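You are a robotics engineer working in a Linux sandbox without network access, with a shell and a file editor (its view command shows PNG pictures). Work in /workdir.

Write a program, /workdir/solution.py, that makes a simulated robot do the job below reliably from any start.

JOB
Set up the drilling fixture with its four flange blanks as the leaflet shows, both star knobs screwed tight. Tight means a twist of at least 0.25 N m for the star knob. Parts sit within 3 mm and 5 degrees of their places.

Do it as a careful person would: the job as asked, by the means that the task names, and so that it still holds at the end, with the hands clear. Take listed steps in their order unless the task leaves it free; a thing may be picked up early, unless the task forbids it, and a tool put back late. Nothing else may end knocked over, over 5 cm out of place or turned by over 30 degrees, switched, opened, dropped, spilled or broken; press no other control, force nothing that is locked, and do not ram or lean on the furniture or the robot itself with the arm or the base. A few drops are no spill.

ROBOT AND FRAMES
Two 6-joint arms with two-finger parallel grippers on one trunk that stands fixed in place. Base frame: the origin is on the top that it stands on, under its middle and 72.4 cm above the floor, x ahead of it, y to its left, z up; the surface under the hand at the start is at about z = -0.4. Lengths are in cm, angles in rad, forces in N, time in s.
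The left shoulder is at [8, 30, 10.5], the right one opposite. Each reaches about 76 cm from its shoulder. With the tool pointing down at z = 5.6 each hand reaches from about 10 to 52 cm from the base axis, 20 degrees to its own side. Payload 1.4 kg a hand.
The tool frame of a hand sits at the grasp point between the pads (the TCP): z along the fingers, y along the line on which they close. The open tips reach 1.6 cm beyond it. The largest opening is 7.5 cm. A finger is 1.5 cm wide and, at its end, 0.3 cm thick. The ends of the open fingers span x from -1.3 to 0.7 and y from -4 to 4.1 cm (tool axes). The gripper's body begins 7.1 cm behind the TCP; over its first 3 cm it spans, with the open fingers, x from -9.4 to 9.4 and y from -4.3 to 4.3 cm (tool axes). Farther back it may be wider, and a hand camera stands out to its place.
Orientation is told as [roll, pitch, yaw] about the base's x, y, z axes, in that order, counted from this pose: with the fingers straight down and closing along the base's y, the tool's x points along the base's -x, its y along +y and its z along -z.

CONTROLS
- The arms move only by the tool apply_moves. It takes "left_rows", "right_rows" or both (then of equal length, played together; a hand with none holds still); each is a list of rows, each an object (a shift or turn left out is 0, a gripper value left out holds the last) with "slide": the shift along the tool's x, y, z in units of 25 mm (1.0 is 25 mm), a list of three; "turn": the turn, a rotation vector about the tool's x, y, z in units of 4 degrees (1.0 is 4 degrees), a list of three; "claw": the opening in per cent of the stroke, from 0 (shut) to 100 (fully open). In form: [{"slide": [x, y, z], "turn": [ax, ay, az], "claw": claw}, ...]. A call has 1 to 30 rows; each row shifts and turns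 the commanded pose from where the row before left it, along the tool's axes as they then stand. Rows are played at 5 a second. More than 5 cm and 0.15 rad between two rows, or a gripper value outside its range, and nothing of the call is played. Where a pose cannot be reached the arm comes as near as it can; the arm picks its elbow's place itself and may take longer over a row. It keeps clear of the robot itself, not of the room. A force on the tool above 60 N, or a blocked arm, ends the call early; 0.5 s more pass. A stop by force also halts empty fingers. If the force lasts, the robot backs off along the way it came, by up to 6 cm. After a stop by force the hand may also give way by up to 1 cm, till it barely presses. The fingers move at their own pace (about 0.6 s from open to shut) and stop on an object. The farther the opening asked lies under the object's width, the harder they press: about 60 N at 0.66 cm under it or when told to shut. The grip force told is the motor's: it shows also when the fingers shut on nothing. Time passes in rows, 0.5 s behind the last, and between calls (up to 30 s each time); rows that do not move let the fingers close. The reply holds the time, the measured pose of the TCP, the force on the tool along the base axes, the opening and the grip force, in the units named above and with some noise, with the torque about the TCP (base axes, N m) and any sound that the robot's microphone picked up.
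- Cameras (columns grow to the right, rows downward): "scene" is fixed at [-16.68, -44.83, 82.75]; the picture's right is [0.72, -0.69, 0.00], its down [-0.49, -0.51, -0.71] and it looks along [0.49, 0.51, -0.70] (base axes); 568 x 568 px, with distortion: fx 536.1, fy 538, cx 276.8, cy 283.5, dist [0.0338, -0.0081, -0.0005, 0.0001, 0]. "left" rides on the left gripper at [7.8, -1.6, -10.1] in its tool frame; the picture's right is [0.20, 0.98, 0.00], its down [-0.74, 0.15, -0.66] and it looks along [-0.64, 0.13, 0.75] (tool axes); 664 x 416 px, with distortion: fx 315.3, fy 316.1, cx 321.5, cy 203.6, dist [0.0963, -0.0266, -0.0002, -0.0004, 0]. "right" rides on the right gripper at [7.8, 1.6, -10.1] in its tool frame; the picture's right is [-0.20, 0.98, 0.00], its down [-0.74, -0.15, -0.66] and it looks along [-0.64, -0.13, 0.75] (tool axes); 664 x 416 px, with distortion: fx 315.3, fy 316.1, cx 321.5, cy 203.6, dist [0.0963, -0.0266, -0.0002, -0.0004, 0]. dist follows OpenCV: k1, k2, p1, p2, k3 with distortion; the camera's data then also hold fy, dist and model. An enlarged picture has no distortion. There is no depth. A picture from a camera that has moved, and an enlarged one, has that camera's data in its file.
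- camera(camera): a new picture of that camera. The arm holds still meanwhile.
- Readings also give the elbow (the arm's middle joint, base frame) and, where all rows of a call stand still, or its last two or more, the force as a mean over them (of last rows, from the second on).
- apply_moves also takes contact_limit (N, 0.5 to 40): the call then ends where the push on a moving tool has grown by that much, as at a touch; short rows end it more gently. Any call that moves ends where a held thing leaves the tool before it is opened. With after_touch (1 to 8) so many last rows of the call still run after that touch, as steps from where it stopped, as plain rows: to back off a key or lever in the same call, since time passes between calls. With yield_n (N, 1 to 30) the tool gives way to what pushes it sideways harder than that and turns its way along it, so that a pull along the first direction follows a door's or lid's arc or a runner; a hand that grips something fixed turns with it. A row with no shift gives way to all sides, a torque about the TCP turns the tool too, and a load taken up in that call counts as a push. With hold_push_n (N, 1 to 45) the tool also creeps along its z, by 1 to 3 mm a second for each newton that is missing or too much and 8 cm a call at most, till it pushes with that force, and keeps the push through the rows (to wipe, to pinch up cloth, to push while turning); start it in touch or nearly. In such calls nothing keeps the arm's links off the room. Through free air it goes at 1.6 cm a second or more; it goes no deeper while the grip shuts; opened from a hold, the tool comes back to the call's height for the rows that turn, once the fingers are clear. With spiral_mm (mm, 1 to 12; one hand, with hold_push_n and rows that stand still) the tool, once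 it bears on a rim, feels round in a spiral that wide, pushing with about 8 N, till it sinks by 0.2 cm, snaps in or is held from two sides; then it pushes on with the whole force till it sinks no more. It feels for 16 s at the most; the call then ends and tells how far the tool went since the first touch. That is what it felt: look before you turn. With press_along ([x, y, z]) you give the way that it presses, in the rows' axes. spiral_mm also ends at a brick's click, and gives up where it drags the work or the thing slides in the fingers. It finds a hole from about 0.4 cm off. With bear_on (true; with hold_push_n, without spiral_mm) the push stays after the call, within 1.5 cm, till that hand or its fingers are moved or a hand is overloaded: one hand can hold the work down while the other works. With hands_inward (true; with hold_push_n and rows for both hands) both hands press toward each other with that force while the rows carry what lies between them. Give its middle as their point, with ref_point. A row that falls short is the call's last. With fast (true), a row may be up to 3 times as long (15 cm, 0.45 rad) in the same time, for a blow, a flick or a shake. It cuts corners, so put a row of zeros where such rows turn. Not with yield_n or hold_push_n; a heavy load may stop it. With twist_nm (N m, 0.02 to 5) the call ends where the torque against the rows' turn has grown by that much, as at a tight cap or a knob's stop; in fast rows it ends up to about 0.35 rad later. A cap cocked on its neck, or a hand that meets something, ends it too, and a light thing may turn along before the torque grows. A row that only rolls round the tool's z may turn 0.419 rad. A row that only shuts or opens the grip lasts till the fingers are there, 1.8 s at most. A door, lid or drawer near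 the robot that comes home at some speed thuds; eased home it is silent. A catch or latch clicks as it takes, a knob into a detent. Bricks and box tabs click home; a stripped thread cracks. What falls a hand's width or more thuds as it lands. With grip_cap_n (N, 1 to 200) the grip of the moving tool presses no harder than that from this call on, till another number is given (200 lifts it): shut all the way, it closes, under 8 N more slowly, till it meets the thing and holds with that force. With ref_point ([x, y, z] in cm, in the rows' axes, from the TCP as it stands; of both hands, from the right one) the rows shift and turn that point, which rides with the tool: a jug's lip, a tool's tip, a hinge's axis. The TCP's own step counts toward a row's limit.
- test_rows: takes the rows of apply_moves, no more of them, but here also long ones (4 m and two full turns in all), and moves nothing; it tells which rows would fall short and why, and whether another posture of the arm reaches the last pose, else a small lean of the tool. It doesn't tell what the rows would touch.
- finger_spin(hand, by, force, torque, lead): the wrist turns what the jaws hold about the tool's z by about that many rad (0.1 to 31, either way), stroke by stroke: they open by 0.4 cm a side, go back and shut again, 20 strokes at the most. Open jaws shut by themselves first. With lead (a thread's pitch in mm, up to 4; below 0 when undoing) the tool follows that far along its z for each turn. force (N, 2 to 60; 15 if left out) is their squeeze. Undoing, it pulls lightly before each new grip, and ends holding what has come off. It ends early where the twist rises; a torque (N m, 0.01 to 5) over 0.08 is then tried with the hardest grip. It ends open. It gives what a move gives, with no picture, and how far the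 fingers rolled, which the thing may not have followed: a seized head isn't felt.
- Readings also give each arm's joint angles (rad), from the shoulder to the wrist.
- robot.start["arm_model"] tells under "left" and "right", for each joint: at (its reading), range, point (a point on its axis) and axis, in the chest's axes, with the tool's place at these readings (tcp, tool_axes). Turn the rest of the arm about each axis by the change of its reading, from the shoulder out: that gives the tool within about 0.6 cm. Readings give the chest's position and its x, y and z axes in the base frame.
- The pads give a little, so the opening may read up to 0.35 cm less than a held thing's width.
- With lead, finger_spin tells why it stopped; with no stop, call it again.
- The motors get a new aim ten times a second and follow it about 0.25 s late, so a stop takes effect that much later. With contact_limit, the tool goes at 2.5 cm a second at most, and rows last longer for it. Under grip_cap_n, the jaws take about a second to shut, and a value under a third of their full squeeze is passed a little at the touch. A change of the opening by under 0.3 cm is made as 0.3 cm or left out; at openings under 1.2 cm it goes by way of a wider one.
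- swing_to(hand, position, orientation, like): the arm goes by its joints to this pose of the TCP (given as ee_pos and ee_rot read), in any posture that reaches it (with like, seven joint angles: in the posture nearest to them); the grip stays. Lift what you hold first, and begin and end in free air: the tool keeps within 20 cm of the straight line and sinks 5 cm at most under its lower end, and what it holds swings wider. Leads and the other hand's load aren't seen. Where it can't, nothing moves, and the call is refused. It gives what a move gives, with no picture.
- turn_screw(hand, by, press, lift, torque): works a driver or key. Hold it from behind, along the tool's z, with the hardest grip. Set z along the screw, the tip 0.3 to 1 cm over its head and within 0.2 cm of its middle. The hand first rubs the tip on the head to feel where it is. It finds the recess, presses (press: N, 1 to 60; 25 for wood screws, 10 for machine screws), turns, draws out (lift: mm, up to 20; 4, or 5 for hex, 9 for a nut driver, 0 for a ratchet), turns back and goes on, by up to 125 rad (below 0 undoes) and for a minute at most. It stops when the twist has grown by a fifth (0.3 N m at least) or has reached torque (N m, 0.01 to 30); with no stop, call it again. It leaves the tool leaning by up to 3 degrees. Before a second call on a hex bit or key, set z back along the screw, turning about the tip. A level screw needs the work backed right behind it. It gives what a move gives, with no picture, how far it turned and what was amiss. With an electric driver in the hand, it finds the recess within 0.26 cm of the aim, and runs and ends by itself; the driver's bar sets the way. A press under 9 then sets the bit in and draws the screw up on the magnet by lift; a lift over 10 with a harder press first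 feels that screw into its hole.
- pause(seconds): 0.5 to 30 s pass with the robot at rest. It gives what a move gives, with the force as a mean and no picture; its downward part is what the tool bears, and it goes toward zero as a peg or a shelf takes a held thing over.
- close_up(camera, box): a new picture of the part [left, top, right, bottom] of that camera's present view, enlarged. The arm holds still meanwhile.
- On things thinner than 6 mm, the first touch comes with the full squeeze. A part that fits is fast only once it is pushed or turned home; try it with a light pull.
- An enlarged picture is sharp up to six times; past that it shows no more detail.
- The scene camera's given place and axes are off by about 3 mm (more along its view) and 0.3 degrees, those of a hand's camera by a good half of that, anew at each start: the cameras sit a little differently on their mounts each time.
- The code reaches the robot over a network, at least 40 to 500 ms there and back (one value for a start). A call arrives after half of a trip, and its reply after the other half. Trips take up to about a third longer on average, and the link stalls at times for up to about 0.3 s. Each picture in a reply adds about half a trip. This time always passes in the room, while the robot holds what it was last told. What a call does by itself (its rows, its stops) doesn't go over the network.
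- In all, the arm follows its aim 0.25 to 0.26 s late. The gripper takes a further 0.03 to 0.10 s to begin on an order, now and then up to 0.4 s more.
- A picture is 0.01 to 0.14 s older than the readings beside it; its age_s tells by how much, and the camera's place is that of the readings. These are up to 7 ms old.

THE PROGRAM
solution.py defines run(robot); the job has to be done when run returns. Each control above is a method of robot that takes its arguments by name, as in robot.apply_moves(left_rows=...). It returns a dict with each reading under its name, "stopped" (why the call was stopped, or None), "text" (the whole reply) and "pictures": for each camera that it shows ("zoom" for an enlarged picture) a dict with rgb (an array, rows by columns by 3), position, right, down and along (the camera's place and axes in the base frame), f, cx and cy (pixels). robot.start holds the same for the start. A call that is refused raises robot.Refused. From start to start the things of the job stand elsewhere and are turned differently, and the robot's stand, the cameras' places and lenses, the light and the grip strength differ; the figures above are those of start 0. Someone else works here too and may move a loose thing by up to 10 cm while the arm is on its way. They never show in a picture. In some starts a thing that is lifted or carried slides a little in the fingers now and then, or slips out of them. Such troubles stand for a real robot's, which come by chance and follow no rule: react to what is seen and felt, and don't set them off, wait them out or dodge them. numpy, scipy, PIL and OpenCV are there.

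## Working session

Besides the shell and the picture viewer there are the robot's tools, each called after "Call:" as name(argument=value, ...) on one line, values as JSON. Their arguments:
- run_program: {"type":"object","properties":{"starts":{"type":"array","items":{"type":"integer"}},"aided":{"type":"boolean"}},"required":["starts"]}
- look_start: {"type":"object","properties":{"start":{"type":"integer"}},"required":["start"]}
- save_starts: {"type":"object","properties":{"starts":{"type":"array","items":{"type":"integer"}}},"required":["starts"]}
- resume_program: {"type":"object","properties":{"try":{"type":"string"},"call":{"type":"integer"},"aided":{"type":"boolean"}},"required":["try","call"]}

Start 0 reads:
time: 0.0
left_ee_pos: [39.75, 29.3, 11.25]
left_ee_rot: [-0.018, 0.011, 0.005]
left_contact_force: [-0.8, 0.5, -1.0]
left_torque: [-0.01, -0.03, -0.01]
left_opening: 7.49
left_grasp_force: 0.0
left_joint angles: [0.01, 0.438, 0.0, 1.34, 1.374, 1.553, 0.016]
left_elbow: [19.2, 29.91, 34.42]
right_ee_pos: [39.83, -29.32, 12.1]
right_ee_rot: [0.014, 0.019, 0.005]
right_contact_force: [-0.4, -0.3, 0.2]
right_torque: [0.02, -0.05, 0.0]
right_opening: 7.49
right_grasp_force: 0.1
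right_joint angles: [0.012, 0.452, 0.0, 1.288, 1.421, 1.557, 0.007]
right_elbow: [19.47, -29.78, 34.29]
chest position: [-0.02, -0.01, 10.52]
chest axes: [[1.0, 0.0, 0.0], [0.0, 1.0, 0.0], [0.0, 0.0, 1.0]]
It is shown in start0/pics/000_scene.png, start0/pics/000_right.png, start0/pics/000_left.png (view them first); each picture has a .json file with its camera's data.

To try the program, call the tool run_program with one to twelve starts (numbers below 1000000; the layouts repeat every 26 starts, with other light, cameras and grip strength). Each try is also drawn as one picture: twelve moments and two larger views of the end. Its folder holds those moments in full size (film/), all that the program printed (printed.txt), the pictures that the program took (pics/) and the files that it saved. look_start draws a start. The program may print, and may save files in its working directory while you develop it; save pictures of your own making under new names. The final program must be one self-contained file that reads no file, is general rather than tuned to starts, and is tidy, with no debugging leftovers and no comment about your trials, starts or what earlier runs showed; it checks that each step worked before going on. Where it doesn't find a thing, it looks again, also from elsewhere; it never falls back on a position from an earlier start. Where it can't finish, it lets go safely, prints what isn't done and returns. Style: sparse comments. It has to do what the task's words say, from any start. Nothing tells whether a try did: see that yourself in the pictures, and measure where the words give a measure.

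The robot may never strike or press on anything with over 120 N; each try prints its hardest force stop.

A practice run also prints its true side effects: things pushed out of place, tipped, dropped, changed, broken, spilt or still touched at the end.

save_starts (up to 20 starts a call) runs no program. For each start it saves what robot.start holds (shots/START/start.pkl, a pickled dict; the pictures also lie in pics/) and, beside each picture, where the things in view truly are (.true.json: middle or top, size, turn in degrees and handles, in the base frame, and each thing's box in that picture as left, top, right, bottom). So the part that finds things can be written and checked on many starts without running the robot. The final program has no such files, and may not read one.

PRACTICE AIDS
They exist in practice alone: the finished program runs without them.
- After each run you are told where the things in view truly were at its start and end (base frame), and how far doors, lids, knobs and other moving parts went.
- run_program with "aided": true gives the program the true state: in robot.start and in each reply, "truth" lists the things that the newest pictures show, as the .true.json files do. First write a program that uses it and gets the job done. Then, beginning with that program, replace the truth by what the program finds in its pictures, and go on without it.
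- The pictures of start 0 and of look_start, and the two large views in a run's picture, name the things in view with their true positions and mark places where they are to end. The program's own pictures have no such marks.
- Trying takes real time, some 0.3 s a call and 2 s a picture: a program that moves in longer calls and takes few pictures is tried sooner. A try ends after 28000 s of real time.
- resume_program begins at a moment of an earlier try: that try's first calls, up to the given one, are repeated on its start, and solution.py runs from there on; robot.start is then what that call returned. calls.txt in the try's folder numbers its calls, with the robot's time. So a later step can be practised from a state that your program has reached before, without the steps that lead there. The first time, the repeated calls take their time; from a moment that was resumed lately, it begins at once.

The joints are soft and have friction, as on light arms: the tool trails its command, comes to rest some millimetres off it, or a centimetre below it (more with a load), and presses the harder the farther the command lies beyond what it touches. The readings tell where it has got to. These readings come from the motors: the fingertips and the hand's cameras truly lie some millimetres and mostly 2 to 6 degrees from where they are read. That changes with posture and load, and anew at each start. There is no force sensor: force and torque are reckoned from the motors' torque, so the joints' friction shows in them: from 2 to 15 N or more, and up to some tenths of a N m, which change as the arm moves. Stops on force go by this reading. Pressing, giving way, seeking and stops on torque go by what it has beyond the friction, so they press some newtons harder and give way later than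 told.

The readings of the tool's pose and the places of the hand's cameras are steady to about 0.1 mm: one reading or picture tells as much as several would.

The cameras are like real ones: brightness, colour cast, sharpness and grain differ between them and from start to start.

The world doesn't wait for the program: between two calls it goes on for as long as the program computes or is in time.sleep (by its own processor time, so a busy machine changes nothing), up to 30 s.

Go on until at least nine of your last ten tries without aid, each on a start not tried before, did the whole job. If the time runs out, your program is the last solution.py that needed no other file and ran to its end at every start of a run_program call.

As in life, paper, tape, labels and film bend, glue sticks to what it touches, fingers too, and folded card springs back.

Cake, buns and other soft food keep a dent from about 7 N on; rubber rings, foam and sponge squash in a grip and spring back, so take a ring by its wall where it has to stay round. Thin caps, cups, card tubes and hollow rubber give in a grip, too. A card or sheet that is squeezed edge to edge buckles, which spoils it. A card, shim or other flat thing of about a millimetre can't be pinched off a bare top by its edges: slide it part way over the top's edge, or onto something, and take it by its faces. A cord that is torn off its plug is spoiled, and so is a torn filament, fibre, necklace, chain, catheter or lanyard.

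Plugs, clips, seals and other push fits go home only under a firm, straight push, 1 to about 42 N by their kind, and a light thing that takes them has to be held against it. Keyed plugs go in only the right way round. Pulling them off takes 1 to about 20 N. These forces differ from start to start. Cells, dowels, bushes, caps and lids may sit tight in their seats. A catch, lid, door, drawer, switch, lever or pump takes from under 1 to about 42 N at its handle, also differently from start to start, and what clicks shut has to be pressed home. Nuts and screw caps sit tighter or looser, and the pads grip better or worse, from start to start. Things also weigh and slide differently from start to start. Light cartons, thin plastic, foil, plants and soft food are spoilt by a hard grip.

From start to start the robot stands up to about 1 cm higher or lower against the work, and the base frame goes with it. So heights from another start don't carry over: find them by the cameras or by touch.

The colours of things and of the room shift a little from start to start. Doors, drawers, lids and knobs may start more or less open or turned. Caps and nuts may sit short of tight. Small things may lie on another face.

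```bash
cd /workdir; ls -laR . | head -50; cat start0/pics/*.json; nproc; free -g
```

```text
.:
total 16
drwxr-xr-x  4 agent agent 4096 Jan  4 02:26 .
drwxr-xr-x 22 root  root  4096 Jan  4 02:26 ..
drwxr-xr-x  2 agent agent 4096 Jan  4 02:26 pics
drwxr-xr-x  3 agent agent 4096 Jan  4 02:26 start0

./pics:
total 8
drwxr-xr-x 2 agent agent 4096 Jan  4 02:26 .
drwxr-xr-x 4 agent agent 4096 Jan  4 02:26 ..

./start0:
total 12
drwxr-xr-x 3 agent agent 4096 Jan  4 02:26 .
drwxr-xr-x 4 agent agent 4096 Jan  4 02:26 ..
drwxr-xr-x 2 agent agent 4096 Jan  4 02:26 pics

./start0/pics:
total 1180
drwxr-xr-x 2 agent agent   4096 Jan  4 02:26 .
drwxr-xr-x 3 agent agent   4096 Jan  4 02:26 ..
-rw-r--r-- 1 agent agent    274 Jan  1  1970 000_left.json
-rw-r--r-- 1 agent agent 366965 Jan  1  1970 000_left.png
-rw-r--r-- 1 agent agent    276 Jan  1  1970 000_right.json
-rw-r--r-- 1 agent agent 287713 Jan  1  1970 000_right.png
-rw-r--r-- 1 agent agent    276 Jan  1  1970 000_scene.json
-rw-r--r-- 1 agent agent 526237 Jan  1  1970 000_scene.png
{"position": [32.12, 27.8, 21.54], "right": [-0.2079, 0.978, -0.0134], "down": [0.7452, 0.1673, 0.6455], "along": [0.6336, 0.1242, -0.7636], "f": 315.3, "cx": 321.5, "cy": 203.6, "fy": 316.1, "dist": [0.0963, -0.0266, -0.0002, -0.0004, 0], "model": "radial", "age_s": 0.024}{"position": [32.23, -27.93, 22.22], "right": [0.1984, 0.9801, 0.0104], "down": [0.7526, -0.1592, 0.6389], "along": [0.6278, -0.1189, -0.7692], "f": 315.3, "cx": 321.5, "cy": 203.6, "fy": 316.1, "dist": [0.0963, -0.0266, -0.0002, -0.0004, 0], "model": "radial", "age_s": 0.03}{"position": [-16.68, -44.83, 82.75], "right": [0.7202, -0.6937, 0.0], "down": [-0.4865, -0.5051, -0.7128], "along": [0.4945, 0.5134, -0.7013], "f": 536.1, "cx": 276.8, "cy": 283.5, "fy": 538.0, "dist": [0.0338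, -0.0081, -0.0005, 0.0001, 0], "model": "radial", "age_s": 0.018}2
               total        used        free      shared  buff/cache   available
Mem:               3           0           3           0           0           3
Swap:              0           0           0
```

View /workdir/start0/pics/000_scene.png

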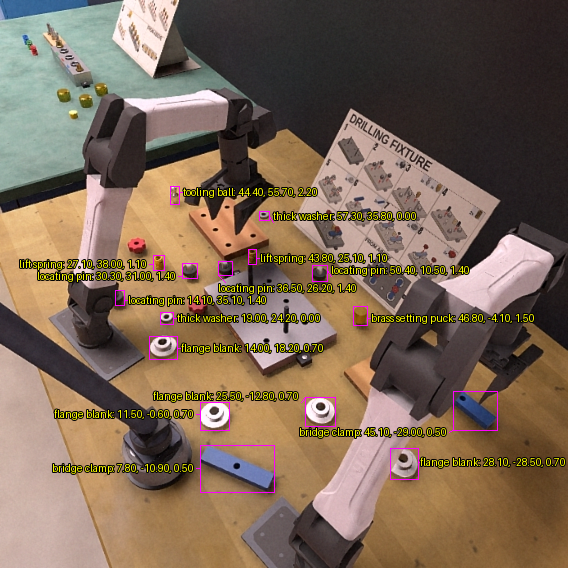

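View /workdir/start0/pics/000_right.png

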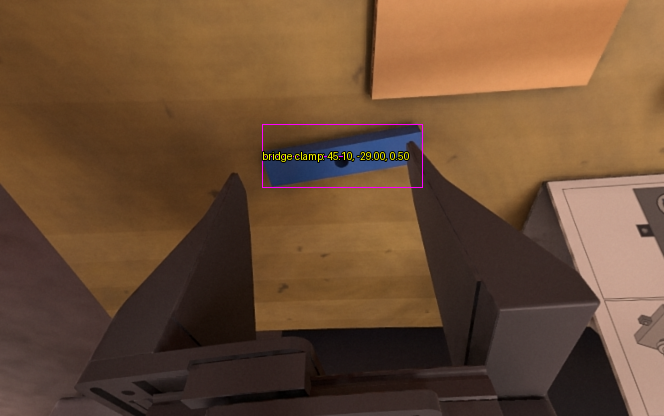

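View /workdir/start0/pics/000_left.png

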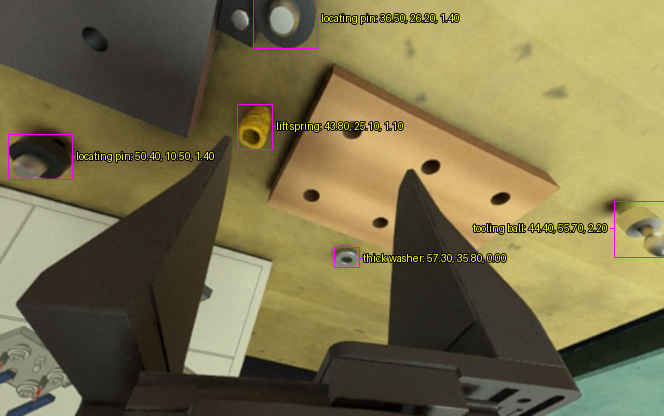

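```bash
cd /workdir; cat > solution.py <<'EOF'
import numpy as np
from PIL import Image
def run(robot):
    print({k:(v if k!='pictures' else None) for k,v in robot.start.items()})
    for i,b in enumerate([[290,100,510,320],[320,110,420,210],[380,140,480,240],[410,170,510,270],[300,160,400,260],[350,200,450,300],[190,240,350,400],[100,160,300,360]]):
        r=robot.close_up(camera='scene',box=b)
        print(r['text'])
        Image.fromarray(r['pictures']['zoom']['rgb']).save(f'z{i}.png')
EOF
```

```text
(no output)
```

Call:
run_program(starts=[0], aided=true)

```text
start 0: the program ran to its end; ended at 3 s after 8 calls; force stops 0; side effects: none; picture: runs/001_start0/film.png
truly, at the start (base frame, cm): locating pin middle [50.4, 10.5, 1.4], turned 160.0 degrees; flange blank middle [11.5, -0.6, 0.7], turned 161.0 degrees; locating pin middle [30.3, 31.0, 1.4], turned -128.0 degrees; flange blank middle [28.1, -28.5, 0.7], turned 54.0 degrees; locating pin middle [36.5, 26.2, 1.4], turned -31.0 degrees; flange blank middle [14.0, 18.2, 0.7], turned 75.0 degrees; locating pin middle [14.1, 35.1, 1.4], turned 143.0 degrees; flange blank middle [25.5, -12.8, 0.7], turned -48.0 degrees; tooling ball middle [44.4, 55.7, 2.2], turned 151.0 degrees; brass setting puck middle [46.8, -4.1, 1.5], turned -139.0 degrees; lift spring middle [43.8, 25.1, 1.1], turned -43.0 degrees; bridge clamp middle [45.1, -29.0, 0.5], turned 86.0 degrees; thick washer middle [57.3, 35.8, 0.0], turned -159.0 degrees; lift spring middle [27.1, 38.0, 1.1], turned 179.0 degrees; bridge clamp middle [7.8, -10.9, 0.5], turned 112.0 degrees; thick washer middle [19.0, 24.2, 0.0], turned 125.0 degrees
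truly, at the end (base frame, cm): locating pin middle [50.4, 10.5, 1.4], turned 160.0 degrees; flange blank middle [11.5, -0.6, 0.7], turned 161.0 degrees; locating pin middle [30.3, 31.0, 1.4], turned -128.0 degrees; flange blank middle [28.1, -28.5, 0.7], turned 54.0 degrees; locating pin middle [36.5, 26.2, 1.4], turned -31.0 degrees; flange blank middle [14.0, 18.2, 0.7], turned 75.0 degrees; locating pin middle [14.1, 35.1, 1.4], turned 143.0 degrees; flange blank middle [25.5, -12.8, 0.7], turned -48.0 degrees; tooling ball middle [44.4, 55.7, 2.2], turned 151.0 degrees; brass setting puck middle [46.8, -4.1, 1.5], turned -139.0 degrees; lift spring middle [43.8, 25.1, 1.1], turned -43.0 degrees; bridge clamp middle [45.1, -29.0, 0.5], turned 86.0 degrees; thick washer middle [57.3, 35.8, 0.0], turned -159.0 degrees; lift spring middle [27.1, 38.0, 1.1], turned 179.0 degrees; bridge clamp middle [7.8, -10.9, 0.5], turned 112.0 degrees; thick washer middle [19.0, 24.2, 0.0], turned 125.0 degrees
.5], 'size': [12.0, 2.6, 1.9], 'yaw': 86.0, 'tilt': 0, 'foot_top_z': [-0.4, 1.5]}, {'name': 'thick washer', 'centre': [57.3, 35.8, 0.0], 'size': [2.5, 2.5, 0.8], 'yaw': -159.0, 'tilt': 0, 'foot_top_z': [-0.4, 0.4]}, {'name': 'lift spring', 'centre': [27.1, 38.0, 1.1], 'size': [1.9, 1.9, 3.2], 'yaw': 179.0, 'tilt': 0, 'foot_top_z': [-0.4, 2.7]}, {'name': 'bridge clamp', 'centre': [7.8, -10.9, 0.5], 'size': [12.0, 2.6, 1.9], 'yaw': 112.0, 'tilt': 0, 'foot_top_z': [-0.4, 1.5]}, {'name': 'thick washer', 'centre': [19.0, 24.2, 0.0], 'size': [2.5, 2.5, 0.8], 'yaw': 125.0, 'tilt': 0, 'foot_top_z': [-0.4, 0.4]}], 'pictures': None, 'arm_model': {'left': {'at': [0.01047, 0.43808, 0.0, 1.34041, 1.37323, 1.55317, 0.01536], 'range': [[-2.58309, 3.01942], [-1.53589, 2.05949], [0.0, 0.0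], [0.03491, 3.05433], [-1.53589, 1.53589], [0.03491, 3.10669], [-2.05949, 2.05949]], 'point': [[6.0, 30.0, -4.09], [8.0, 29.98, 0.0], [8.0, 29.98, 0.0], [19.2, 29.86, 23.91], [44.41, 29.6, 24.73], [48.28, 29.56, 17.29], [44.3, 29.54, 13.8]], 'axis': [[0.0, 0.0, -1.0], [0.0104, 0.9999, 0.0], [0.0, 0.0, 0.0], [0.0104, 0.9999, 0.0], [0.0104, 0.9999, 0.0], [0.9999, -0.0104, -0.01], [0.0102, 0.0174, 0.9998]], 'slides': [False, False, False, False, False, False, False], 'tcp': [39.76, 29.29, 0.75], 'tool_axes': [[-0.9999, -0.005, 0.0103], [-0.0052, 0.9998, -0.0174], [-0.0102, -0.0174, -0.9998]]}, 'right': {'at': [0.01239, 0.45221, 0.0, 1.2877, 1.42087, 1.55718, 0.0075], 'range': [[-2.58309, 3.01942], [-1.53589, 2.05949], [0.0, 0.0], [0.03491, 3.05433], [-1.53589, 1.53589], [0.03491, 3.10669], [-2.05949, 2.05949]], 'point': [[6.0, -30.0, -4.09], [8.0, -29.97, 0.0], [8.0, -29.97, 0.0], [19.53, -29.83, 23.75], [44.69, -29.52, 25.54], [48.5, -29.47, 18.07], [44.48, -29.47, 14.61]], 'axis': [[0.0, 0.0, 1.0], [-0.0124, 0.9999, 0.0], [0.0, 0.0, 0.0], [-0.0124, 0.9999, 0.0], [-0.0124, 0.9999, 0.0], [-0.9997, -0.0124, 0.0191], [-0.0193, 0.0134, -0.9997]], 'slides': [False, False, False, False, False, False, False], 'tcp': [39.83, -29.32, 1.6], 'tool_axes': [[-0.9998, -0.0048, 0.0192], [-0.0046, 0.9999, 0.0135], [-0.0193, 0.0134, -0.9997]]}}}
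2.60 times; it has an f, cx and cy of its own
5.70 times; it has an f, cx and cy of its own
5.72 times; it has an f, cx and cy of its own
5.72 times; it has an f, cx and cy of its own
5.69 times; it has an f, cx and cy of its own
5.71 times; it has an f, cx and cy of its own
3.55 times; it has an f, cx and cy of its own
2.85 times; it has an f, cx and cy of its own
```

```bash
cd /workdir; ls -R runs/001_start0; cat runs/001_start0/printed.txt | head -c 6000; cat runs/001_start0/calls.txt
```

```text
runs/001_start0:
calls.txt
film
film.png
pics
printed.txt
solution.py
z0.png
z1.png
z2.png
z3.png
z4.png
z5.png
z6.png
z7.png

runs/001_start0/film:
00_0s.png
01_0s.png
02_0s.png
03_0s.png
04_0s.png
05_0s.png
06_3s.png
07_3s.png
08_3s.png
09_3s.png
10_3s.png
11_3s.png

runs/001_start0/pics:
000_left.json
000_left.png
000_right.json
000_right.png
000_scene.json
000_scene.png
001_zoom.json
001_zoom.png
002_zoom.json
002_zoom.png
003_zoom.json
003_zoom.png
004_zoom.json
004_zoom.png
005_zoom.json
005_zoom.png
006_zoom.json
006_zoom.png
007_zoom.json
007_zoom.png
008_zoom.json
008_zoom.png
{'stopped': None, 'text': 'time: 0.0\nleft_ee_pos: [39.75, 29.3, 11.25]\nleft_ee_rot: [-0.018, 0.011, 0.005]\nleft_contact_force: [-0.8, 0.5, -1.0]\nleft_torque: [-0.01, -0.03, -0.01]\nleft_opening: 7.49\nleft_grasp_force: 0.0\nleft_joint angles: [0.01, 0.438, 0.0, 1.34, 1.374, 1.553, 0.016]\nleft_elbow: [19.2, 29.91, 34.42]\nright_ee_pos: [39.83, -29.32, 12.1]\nright_ee_rot: [0.014, 0.019, 0.005]\nright_contact_force: [-0.4, -0.3, 0.2]\nright_torque: [0.02, -0.05, 0.0]\nright_opening: 7.49\nright_grasp_force: 0.1\nright_joint angles: [0.012, 0.452, 0.0, 1.288, 1.421, 1.557, 0.007]\nright_elbow: [19.47, -29.78, 34.29]\nchest position: [-0.02, -0.01, 10.52]\nchest axes: [[1.0, 0.0, 0.0], [0.0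, 1.0, 0.0], [0.0, 0.0, 1.0]]', 'time': 0.0, 'left_ee_pos': [39.75, 29.3, 11.25], 'left_ee_rot': [-0.018, 0.011, 0.005], 'left_contact_force': [-0.8, 0.5, -1.0], 'left_torque': [-0.01, -0.03, -0.01], 'left_opening': 7.49, 'left_grasp_force': 0.0, 'left_joint angles': [0.01, 0.438, 0.0, 1.34, 1.374, 1.553, 0.016], 'left_elbow': [19.2, 29.91, 34.42], 'right_ee_pos': [39.83, -29.32, 12.1], 'right_ee_rot': [0.014, 0.019, 0.005], 'right_contact_force': [-0.4, -0.3, 0.2], 'right_torque': [0.02, -0.05, 0.0], 'right_opening': 7.49, 'right_grasp_force': 0.1, 'right_joint angles': [0.012, 0.452, 0.0, 1.288, 1.421, 1.557, 0.007], 'right_elbow': [19.47, -29.78, 34.29], 'chest position': [-0.02, -0.01, 10.52], 'chest axes': [[1.0, 0.0, 0.0], [0.0, 1.0, 0.0], [0.0, 0.0, 1.0]], 'truth': [{'name': 'locating pin', 'centre': [50.4, 10.5, 1.4], 'size': [3.1, 3.1, 3.7], 'yaw': 160.0, 'tilt': 0, 'foot_top_z': [-0.4, 3.3]}, {'name': 'flange blank', 'centre': [11.5, -0.6, 0.7], 'size': [5.2, 5.2, 2.2], 'yaw': 161.0, 'tilt': 0, 'foot_top_z': [-0.4, 1.8]}, {'name': 'locating pin', 'centre': [30.3, 31.0, 1.4], 'size': [3.1, 3.1, 3.7], 'yaw': -128.0, 'tilt': 0, 'foot_top_z': [-0.4, 3.3]}, {'name': 'flange blank', 'centre': [28.1, -28.5, 0.7], 'size': [5.2, 5.2, 2.2], 'yaw': 54.0, 'tilt': 0, 'foot_top_z': [-0.4, 1.8]}, {'name': 'locating pin', 'centre': [36.5, 26.2, 1.4], 'size': [3.1, 3.1, 3.7], 'yaw': -31.0, 'tilt': 0, 'foot_top_z': [-0.4, 3.3]}, {'name': 'flange blank', 'centre': [14.0, 18.2, 0.7], 'size': [5.2, 5.2, 2.2], 'yaw': 75.0, 'tilt': 0, 'foot_top_z': [-0.4, 1.8]}, {'name': 'locating pin', 'centre': [14.1, 35.1, 1.4], 'size': [3.1, 3.1, 3.7], 'yaw': 143.0, 'tilt': 0, 'foot_top_z': [-0.4, 3.3]}, {'name': 'flange blank', 'centre': [25.5, -12.8, 0.7], 'size': [5.2, 5.2, 2.2], 'yaw': -48.0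, 'tilt': 0, 'foot_top_z': [-0.4, 1.8]}, {'name': 'tooling ball', 'centre': [44.4, 55.7, 2.2], 'size': [2.2, 2.2, 5.2], 'yaw': 151.0, 'tilt': 0, 'foot_top_z': [-0.4, 4.8]}, {'name': 'brass setting puck', 'centre': [46.8, -4.1, 1.5], 'size': [2.6, 2.6, 3.9], 'yaw': -139.0, 'tilt': 0, 'foot_top_z': [-0.4, 3.5]}, {'name': 'lift spring', 'centre': [43.8, 25.1, 1.1], 'size': [1.9, 1.9, 3.2], 'yaw': -43.0, 'tilt': 0, 'foot_top_z': [-0.4, 2.7]}, {'name': 'bridge clamp', 'centre': [45.1, -29.0, 0.5], 'size': [12.0, 2.6, 1.9], 'yaw': 86.0, 'tilt': 0, 'foot_top_z': [-0.4, 1.5]}, {'name': 'thick washer', 'centre': [57.3, 35.8, 0.0], 'size': [2.5, 2.5, 0.8], 'yaw': -159.0, 'tilt': 0, 'foot_top_z': [-0.4, 0.4]}, {'name': 'lift spring', 'centre': [27.1, 38.0, 1.1], 'size': [1.9, 1.9, 3.2], 'yaw': 179.0, 'tilt': 0, 'foot_top_z': [-0.4, 2.7]}, {'name': 'bridge clamp', 'centre': [7.8, -10.9, 0.5], 'size': [12.0, 2.6, 1.9], 'yaw': 112.0, 'tilt': 0, 'foot_top_z': [-0.4, 1.5]}, {'name': 'thick washer', 'centre': [19.0, 24.2, 0.0], 'size': [2.5, 2.5, 0.8], 'yaw': 125.0, 'tilt': 0, 'foot_top_z': [-0.4, 0.4]}], 'pictures': None, 'arm_model': {'left': {'at': [0.01047, 0.43808, 0.0, 1.34041, 1.37323, 1.55317, 0.01536], 'range': [[-2.58309, 3.01942], [-1.53589, 2.05949], [0.0, 0.0], [0.03491, 3.05433], [-1.53589, 1.53589], [0.03491, 3.10669], [-2.05949, 2.05949]], 'point': [[6.0, 30.0, -4.09], [8.0, 29.98, 0.0], [8.0, 29.98, 0.0], [19.2, 29.86, 23.91], [44.41, 29.6, 24.73], [48.28, 29.56, 17.29], [44.3, 29.54, 13.8]], 'axis': [[0.0, 0.0, -1.0], [0.0104, 0.9999, 0.0], [0.0, 0.0, 0.0], [0.0104, 0.9999, 0.0], [0.0104, 0.9999, 0.0], [0.9999, -0.0104, -0.01], [0.0102, 0.0174, 0.9998]], 'slides': [False, False, False, False, False, False, False], 'tcp': [39.76, 29.29, 0.75], 'tool_axes': [[-0.9999, -0.005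, 0.0103], [-0.0052, 0.9998, -0.0174], [-0.0102, -0.0174, -0.9998]]}, 'right': {'at': [0.01239, 0.45221, 0.0, 1.2877, 1.42087, 1.55718, 0.0075], 'range': [[-2.58309, 3.01942], [-1.53589, 2.05949], [0.0, 0.0], [0.03491, 3.05433], [-1.53589, 1.53589], [0.03491, 3.10669], [-2.05949, 2.05949]], 'point': [[6.0, -30.0, -4.09], [8.0, -29.97, 0.0], [8.0, -29.97, 0.0], [19.53, -29.83, 23.75], [44.69, -29.52, 25.54], [48.5, -29.47, 18.07], [44.48, -29.47, 14.61]], 'axis': [[0.0, 0.0, 1.0], [-0.0124, 0.9999, 0.0], [0.0, 0.0, 0.0], [-0.0124, 0.9999, 0.0], [-0.0124, 0.9999, 0.0], [-0.9997, -0.0124, 0.0191], [-0.0193, 0.0134, -0.9997]], 'slides': [False, False, False, False, False, False, False], 'tcp': [39.83, -29.32, 1.6], 'tool_axes': [[-0.9998, -0.0048, 0.0192], [-0.0046, 0.9999, 0.0135], [-0.0193, 0.0134, -0.9997]]}}}
2.60 times; it has an f, cx and cy of its own
5.70 times; it has an f, cx and cy of its own
5.72 times; it has an f, cx and cy of its own
5.72 times; it has an f, cx and cy of its own
5.69 times; it has an f, cx and cy of its own
5.71 times; it has an f, cx and cy of its own
3.55 times; it has an f, cx and cy of its own
2.85 times; it has an f, cx and cy of its own
1 0.1 s close_up
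2 0.4 s close_up
3 0.9 s close_up
4 1.3 s close_up
5 1.7 s close_up
6 2.0 s close_up
7 2.4 s close_up
8 2.7 s close_up
```

View /workdir/runs/001_start0/z0.png

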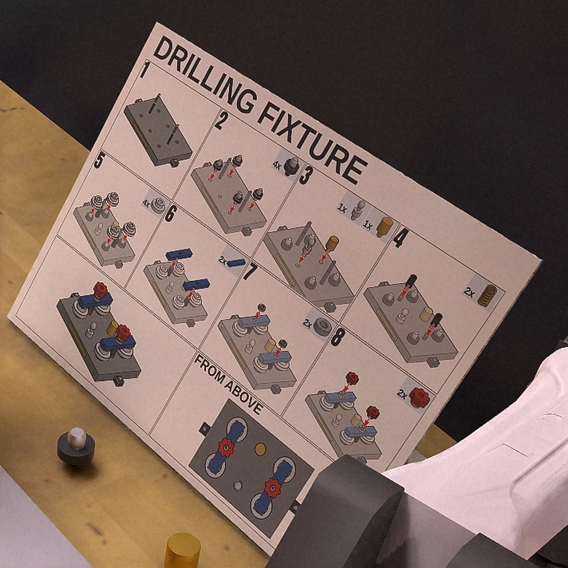

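View /workdir/runs/001_start0/z1.png

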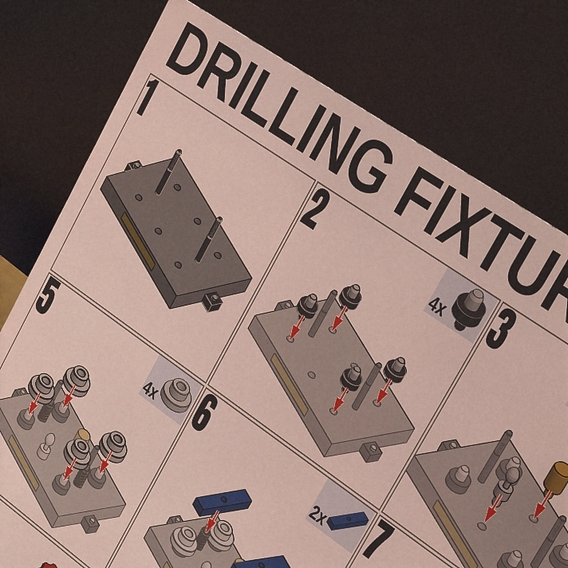

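View /workdir/runs/001_start0/z2.png

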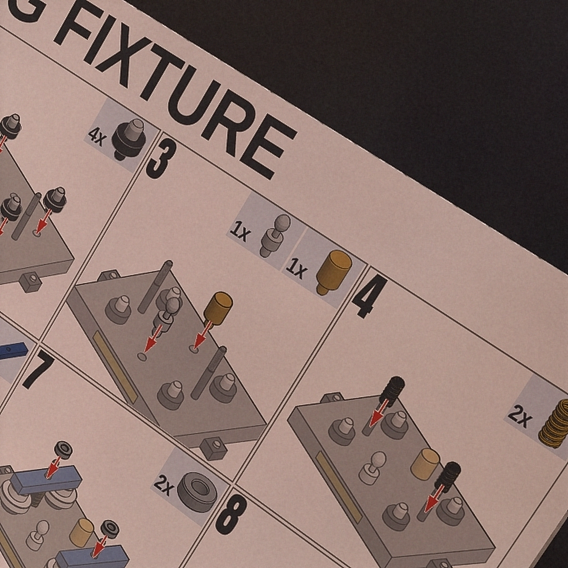

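View /workdir/runs/001_start0/z3.png

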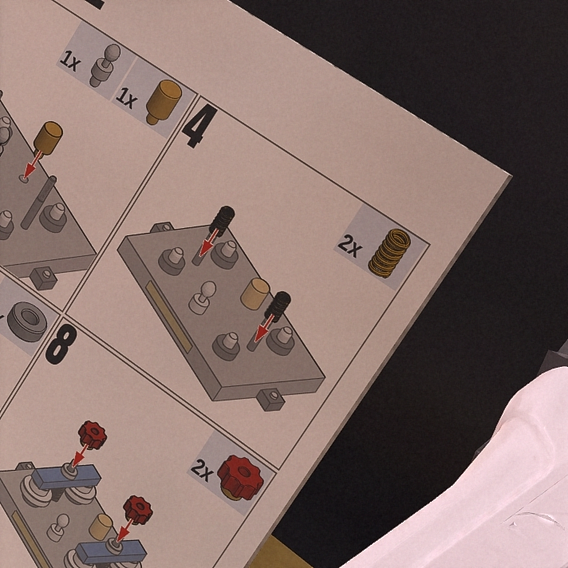

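View /workdir/runs/001_start0/z4.png

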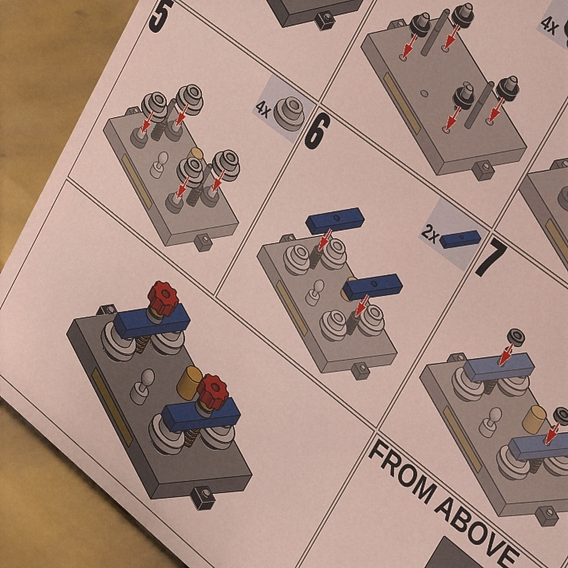

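View /workdir/runs/001_start0/z5.png

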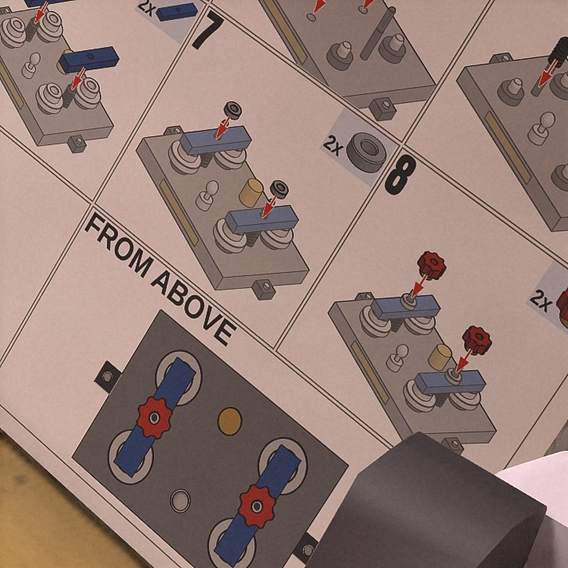

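View /workdir/runs/001_start0/z6.png

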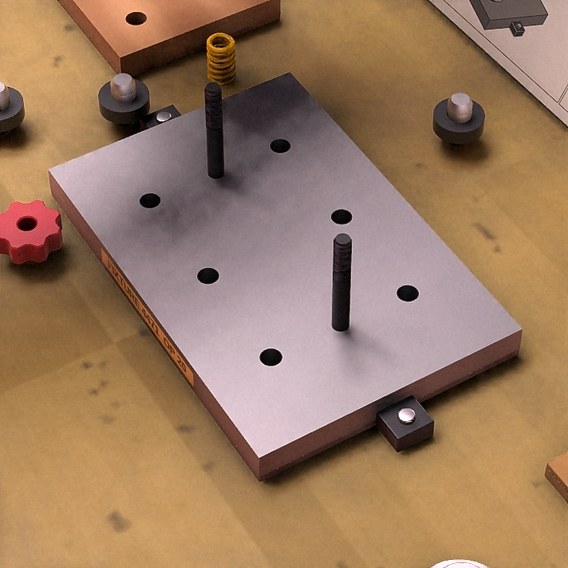

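View /workdir/runs/001_start0/z7.png

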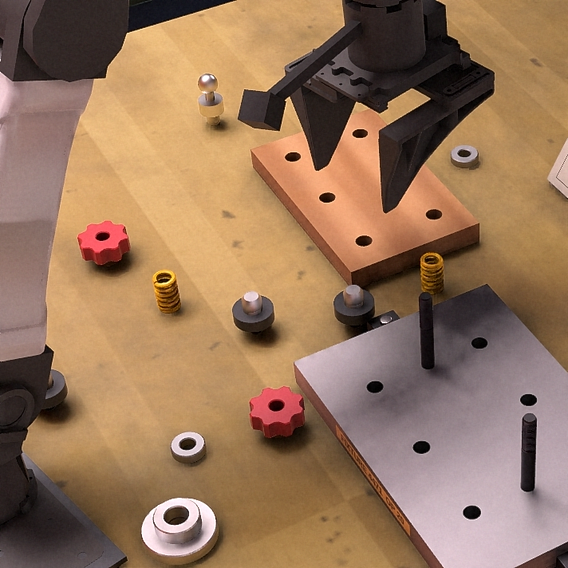

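View /workdir/runs/001_start0/film.png

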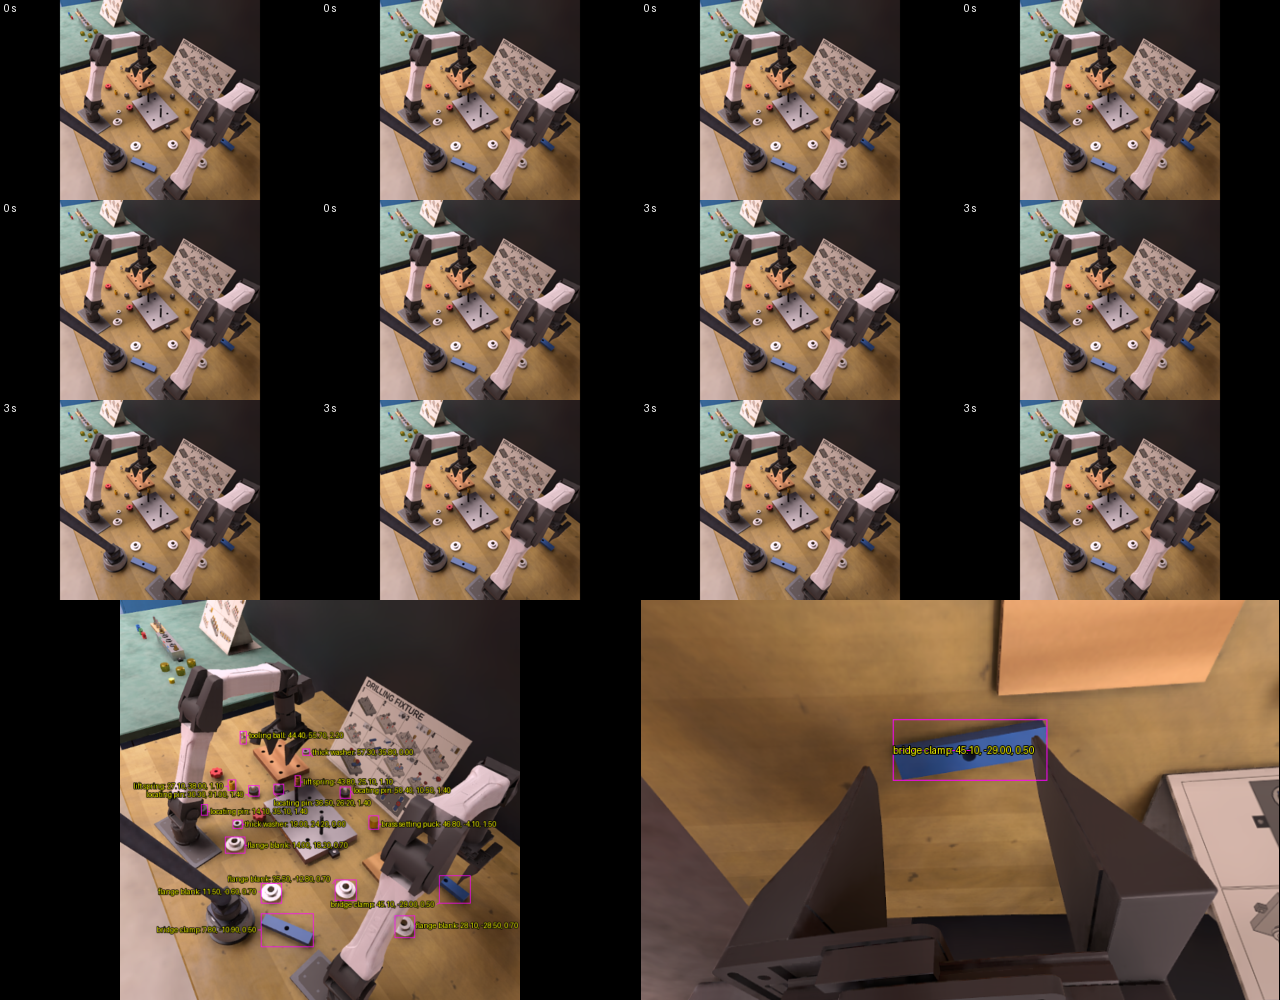

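Call:
save_starts(starts=[0,1,2,3,4,5,6,7,8,9,10,11])

```text
shots/0: start.pkl, pics/000_scene.true.json, pics/000_right.true.json, pics/000_left.true.json
shots/1: start.pkl, pics/000_scene.true.json, pics/000_right.true.json, pics/000_left.true.json
shots/2: start.pkl, pics/000_scene.true.json, pics/000_right.true.json, pics/000_left.true.json
shots/3: start.pkl, pics/000_scene.true.json, pics/000_right.true.json, pics/000_left.true.json
shots/4: start.pkl, pics/000_scene.true.json, pics/000_right.true.json, pics/000_left.true.json
shots/5: start.pkl, pics/000_scene.true.json, pics/000_right.true.json, pics/000_left.true.json
shots/6: start.pkl, pics/000_scene.true.json, pics/000_right.true.json, pics/000_left.true.json
shots/7: start.pkl, pics/000_scene.true.json, pics/000_right.true.json, pics/000_left.true.json
shots/8: start.pkl, pics/000_scene.true.json, pics/000_right.true.json, pics/000_left.true.json
shots/9: start.pkl, pics/000_scene.true.json, pics/000_right.true.json, pics/000_left.true.json
shots/10: start.pkl, pics/000_scene.true.json, pics/000_right.true.json, pics/000_left.true.json
shots/11: start.pkl, pics/000_scene.true.json, pics/000_right.true.json, pics/000_left.true.json
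```

```bash
cd /workdir; python -c "
import sys,numpy,scipy,cv2,PIL
print(sys.version,numpy.__version__,scipy.__version__,cv2.__version__)"; pip list 2>/dev/null; which gcc g++ cc clang; lscpu | head -30; df -h .
```

```text
3.13.15 (main, Aug  5 2026, 12:25:43) [GCC 15.3.0] 2.3.5 1.16.1 4.12.0
Filesystem      Size  Used Avail Use% Mounted on
/dev/vda        252G  1.4G   80G   2% /which: no gcc in (/usr/local/sbin:/usr/local/bin:/usr/sbin:/usr/bin:/sbin:/bin)
which: no g++ in (/usr/local/sbin:/usr/local/bin:/usr/sbin:/usr/bin:/sbin:/bin)
which: no cc in (/usr/local/sbin:/usr/local/bin:/usr/sbin:/usr/bin:/sbin:/bin)
which: no clang in (/usr/local/sbin:/usr/local/bin:/usr/sbin:/usr/bin:/sbin:/bin)
bash: lscpu: command not found
```

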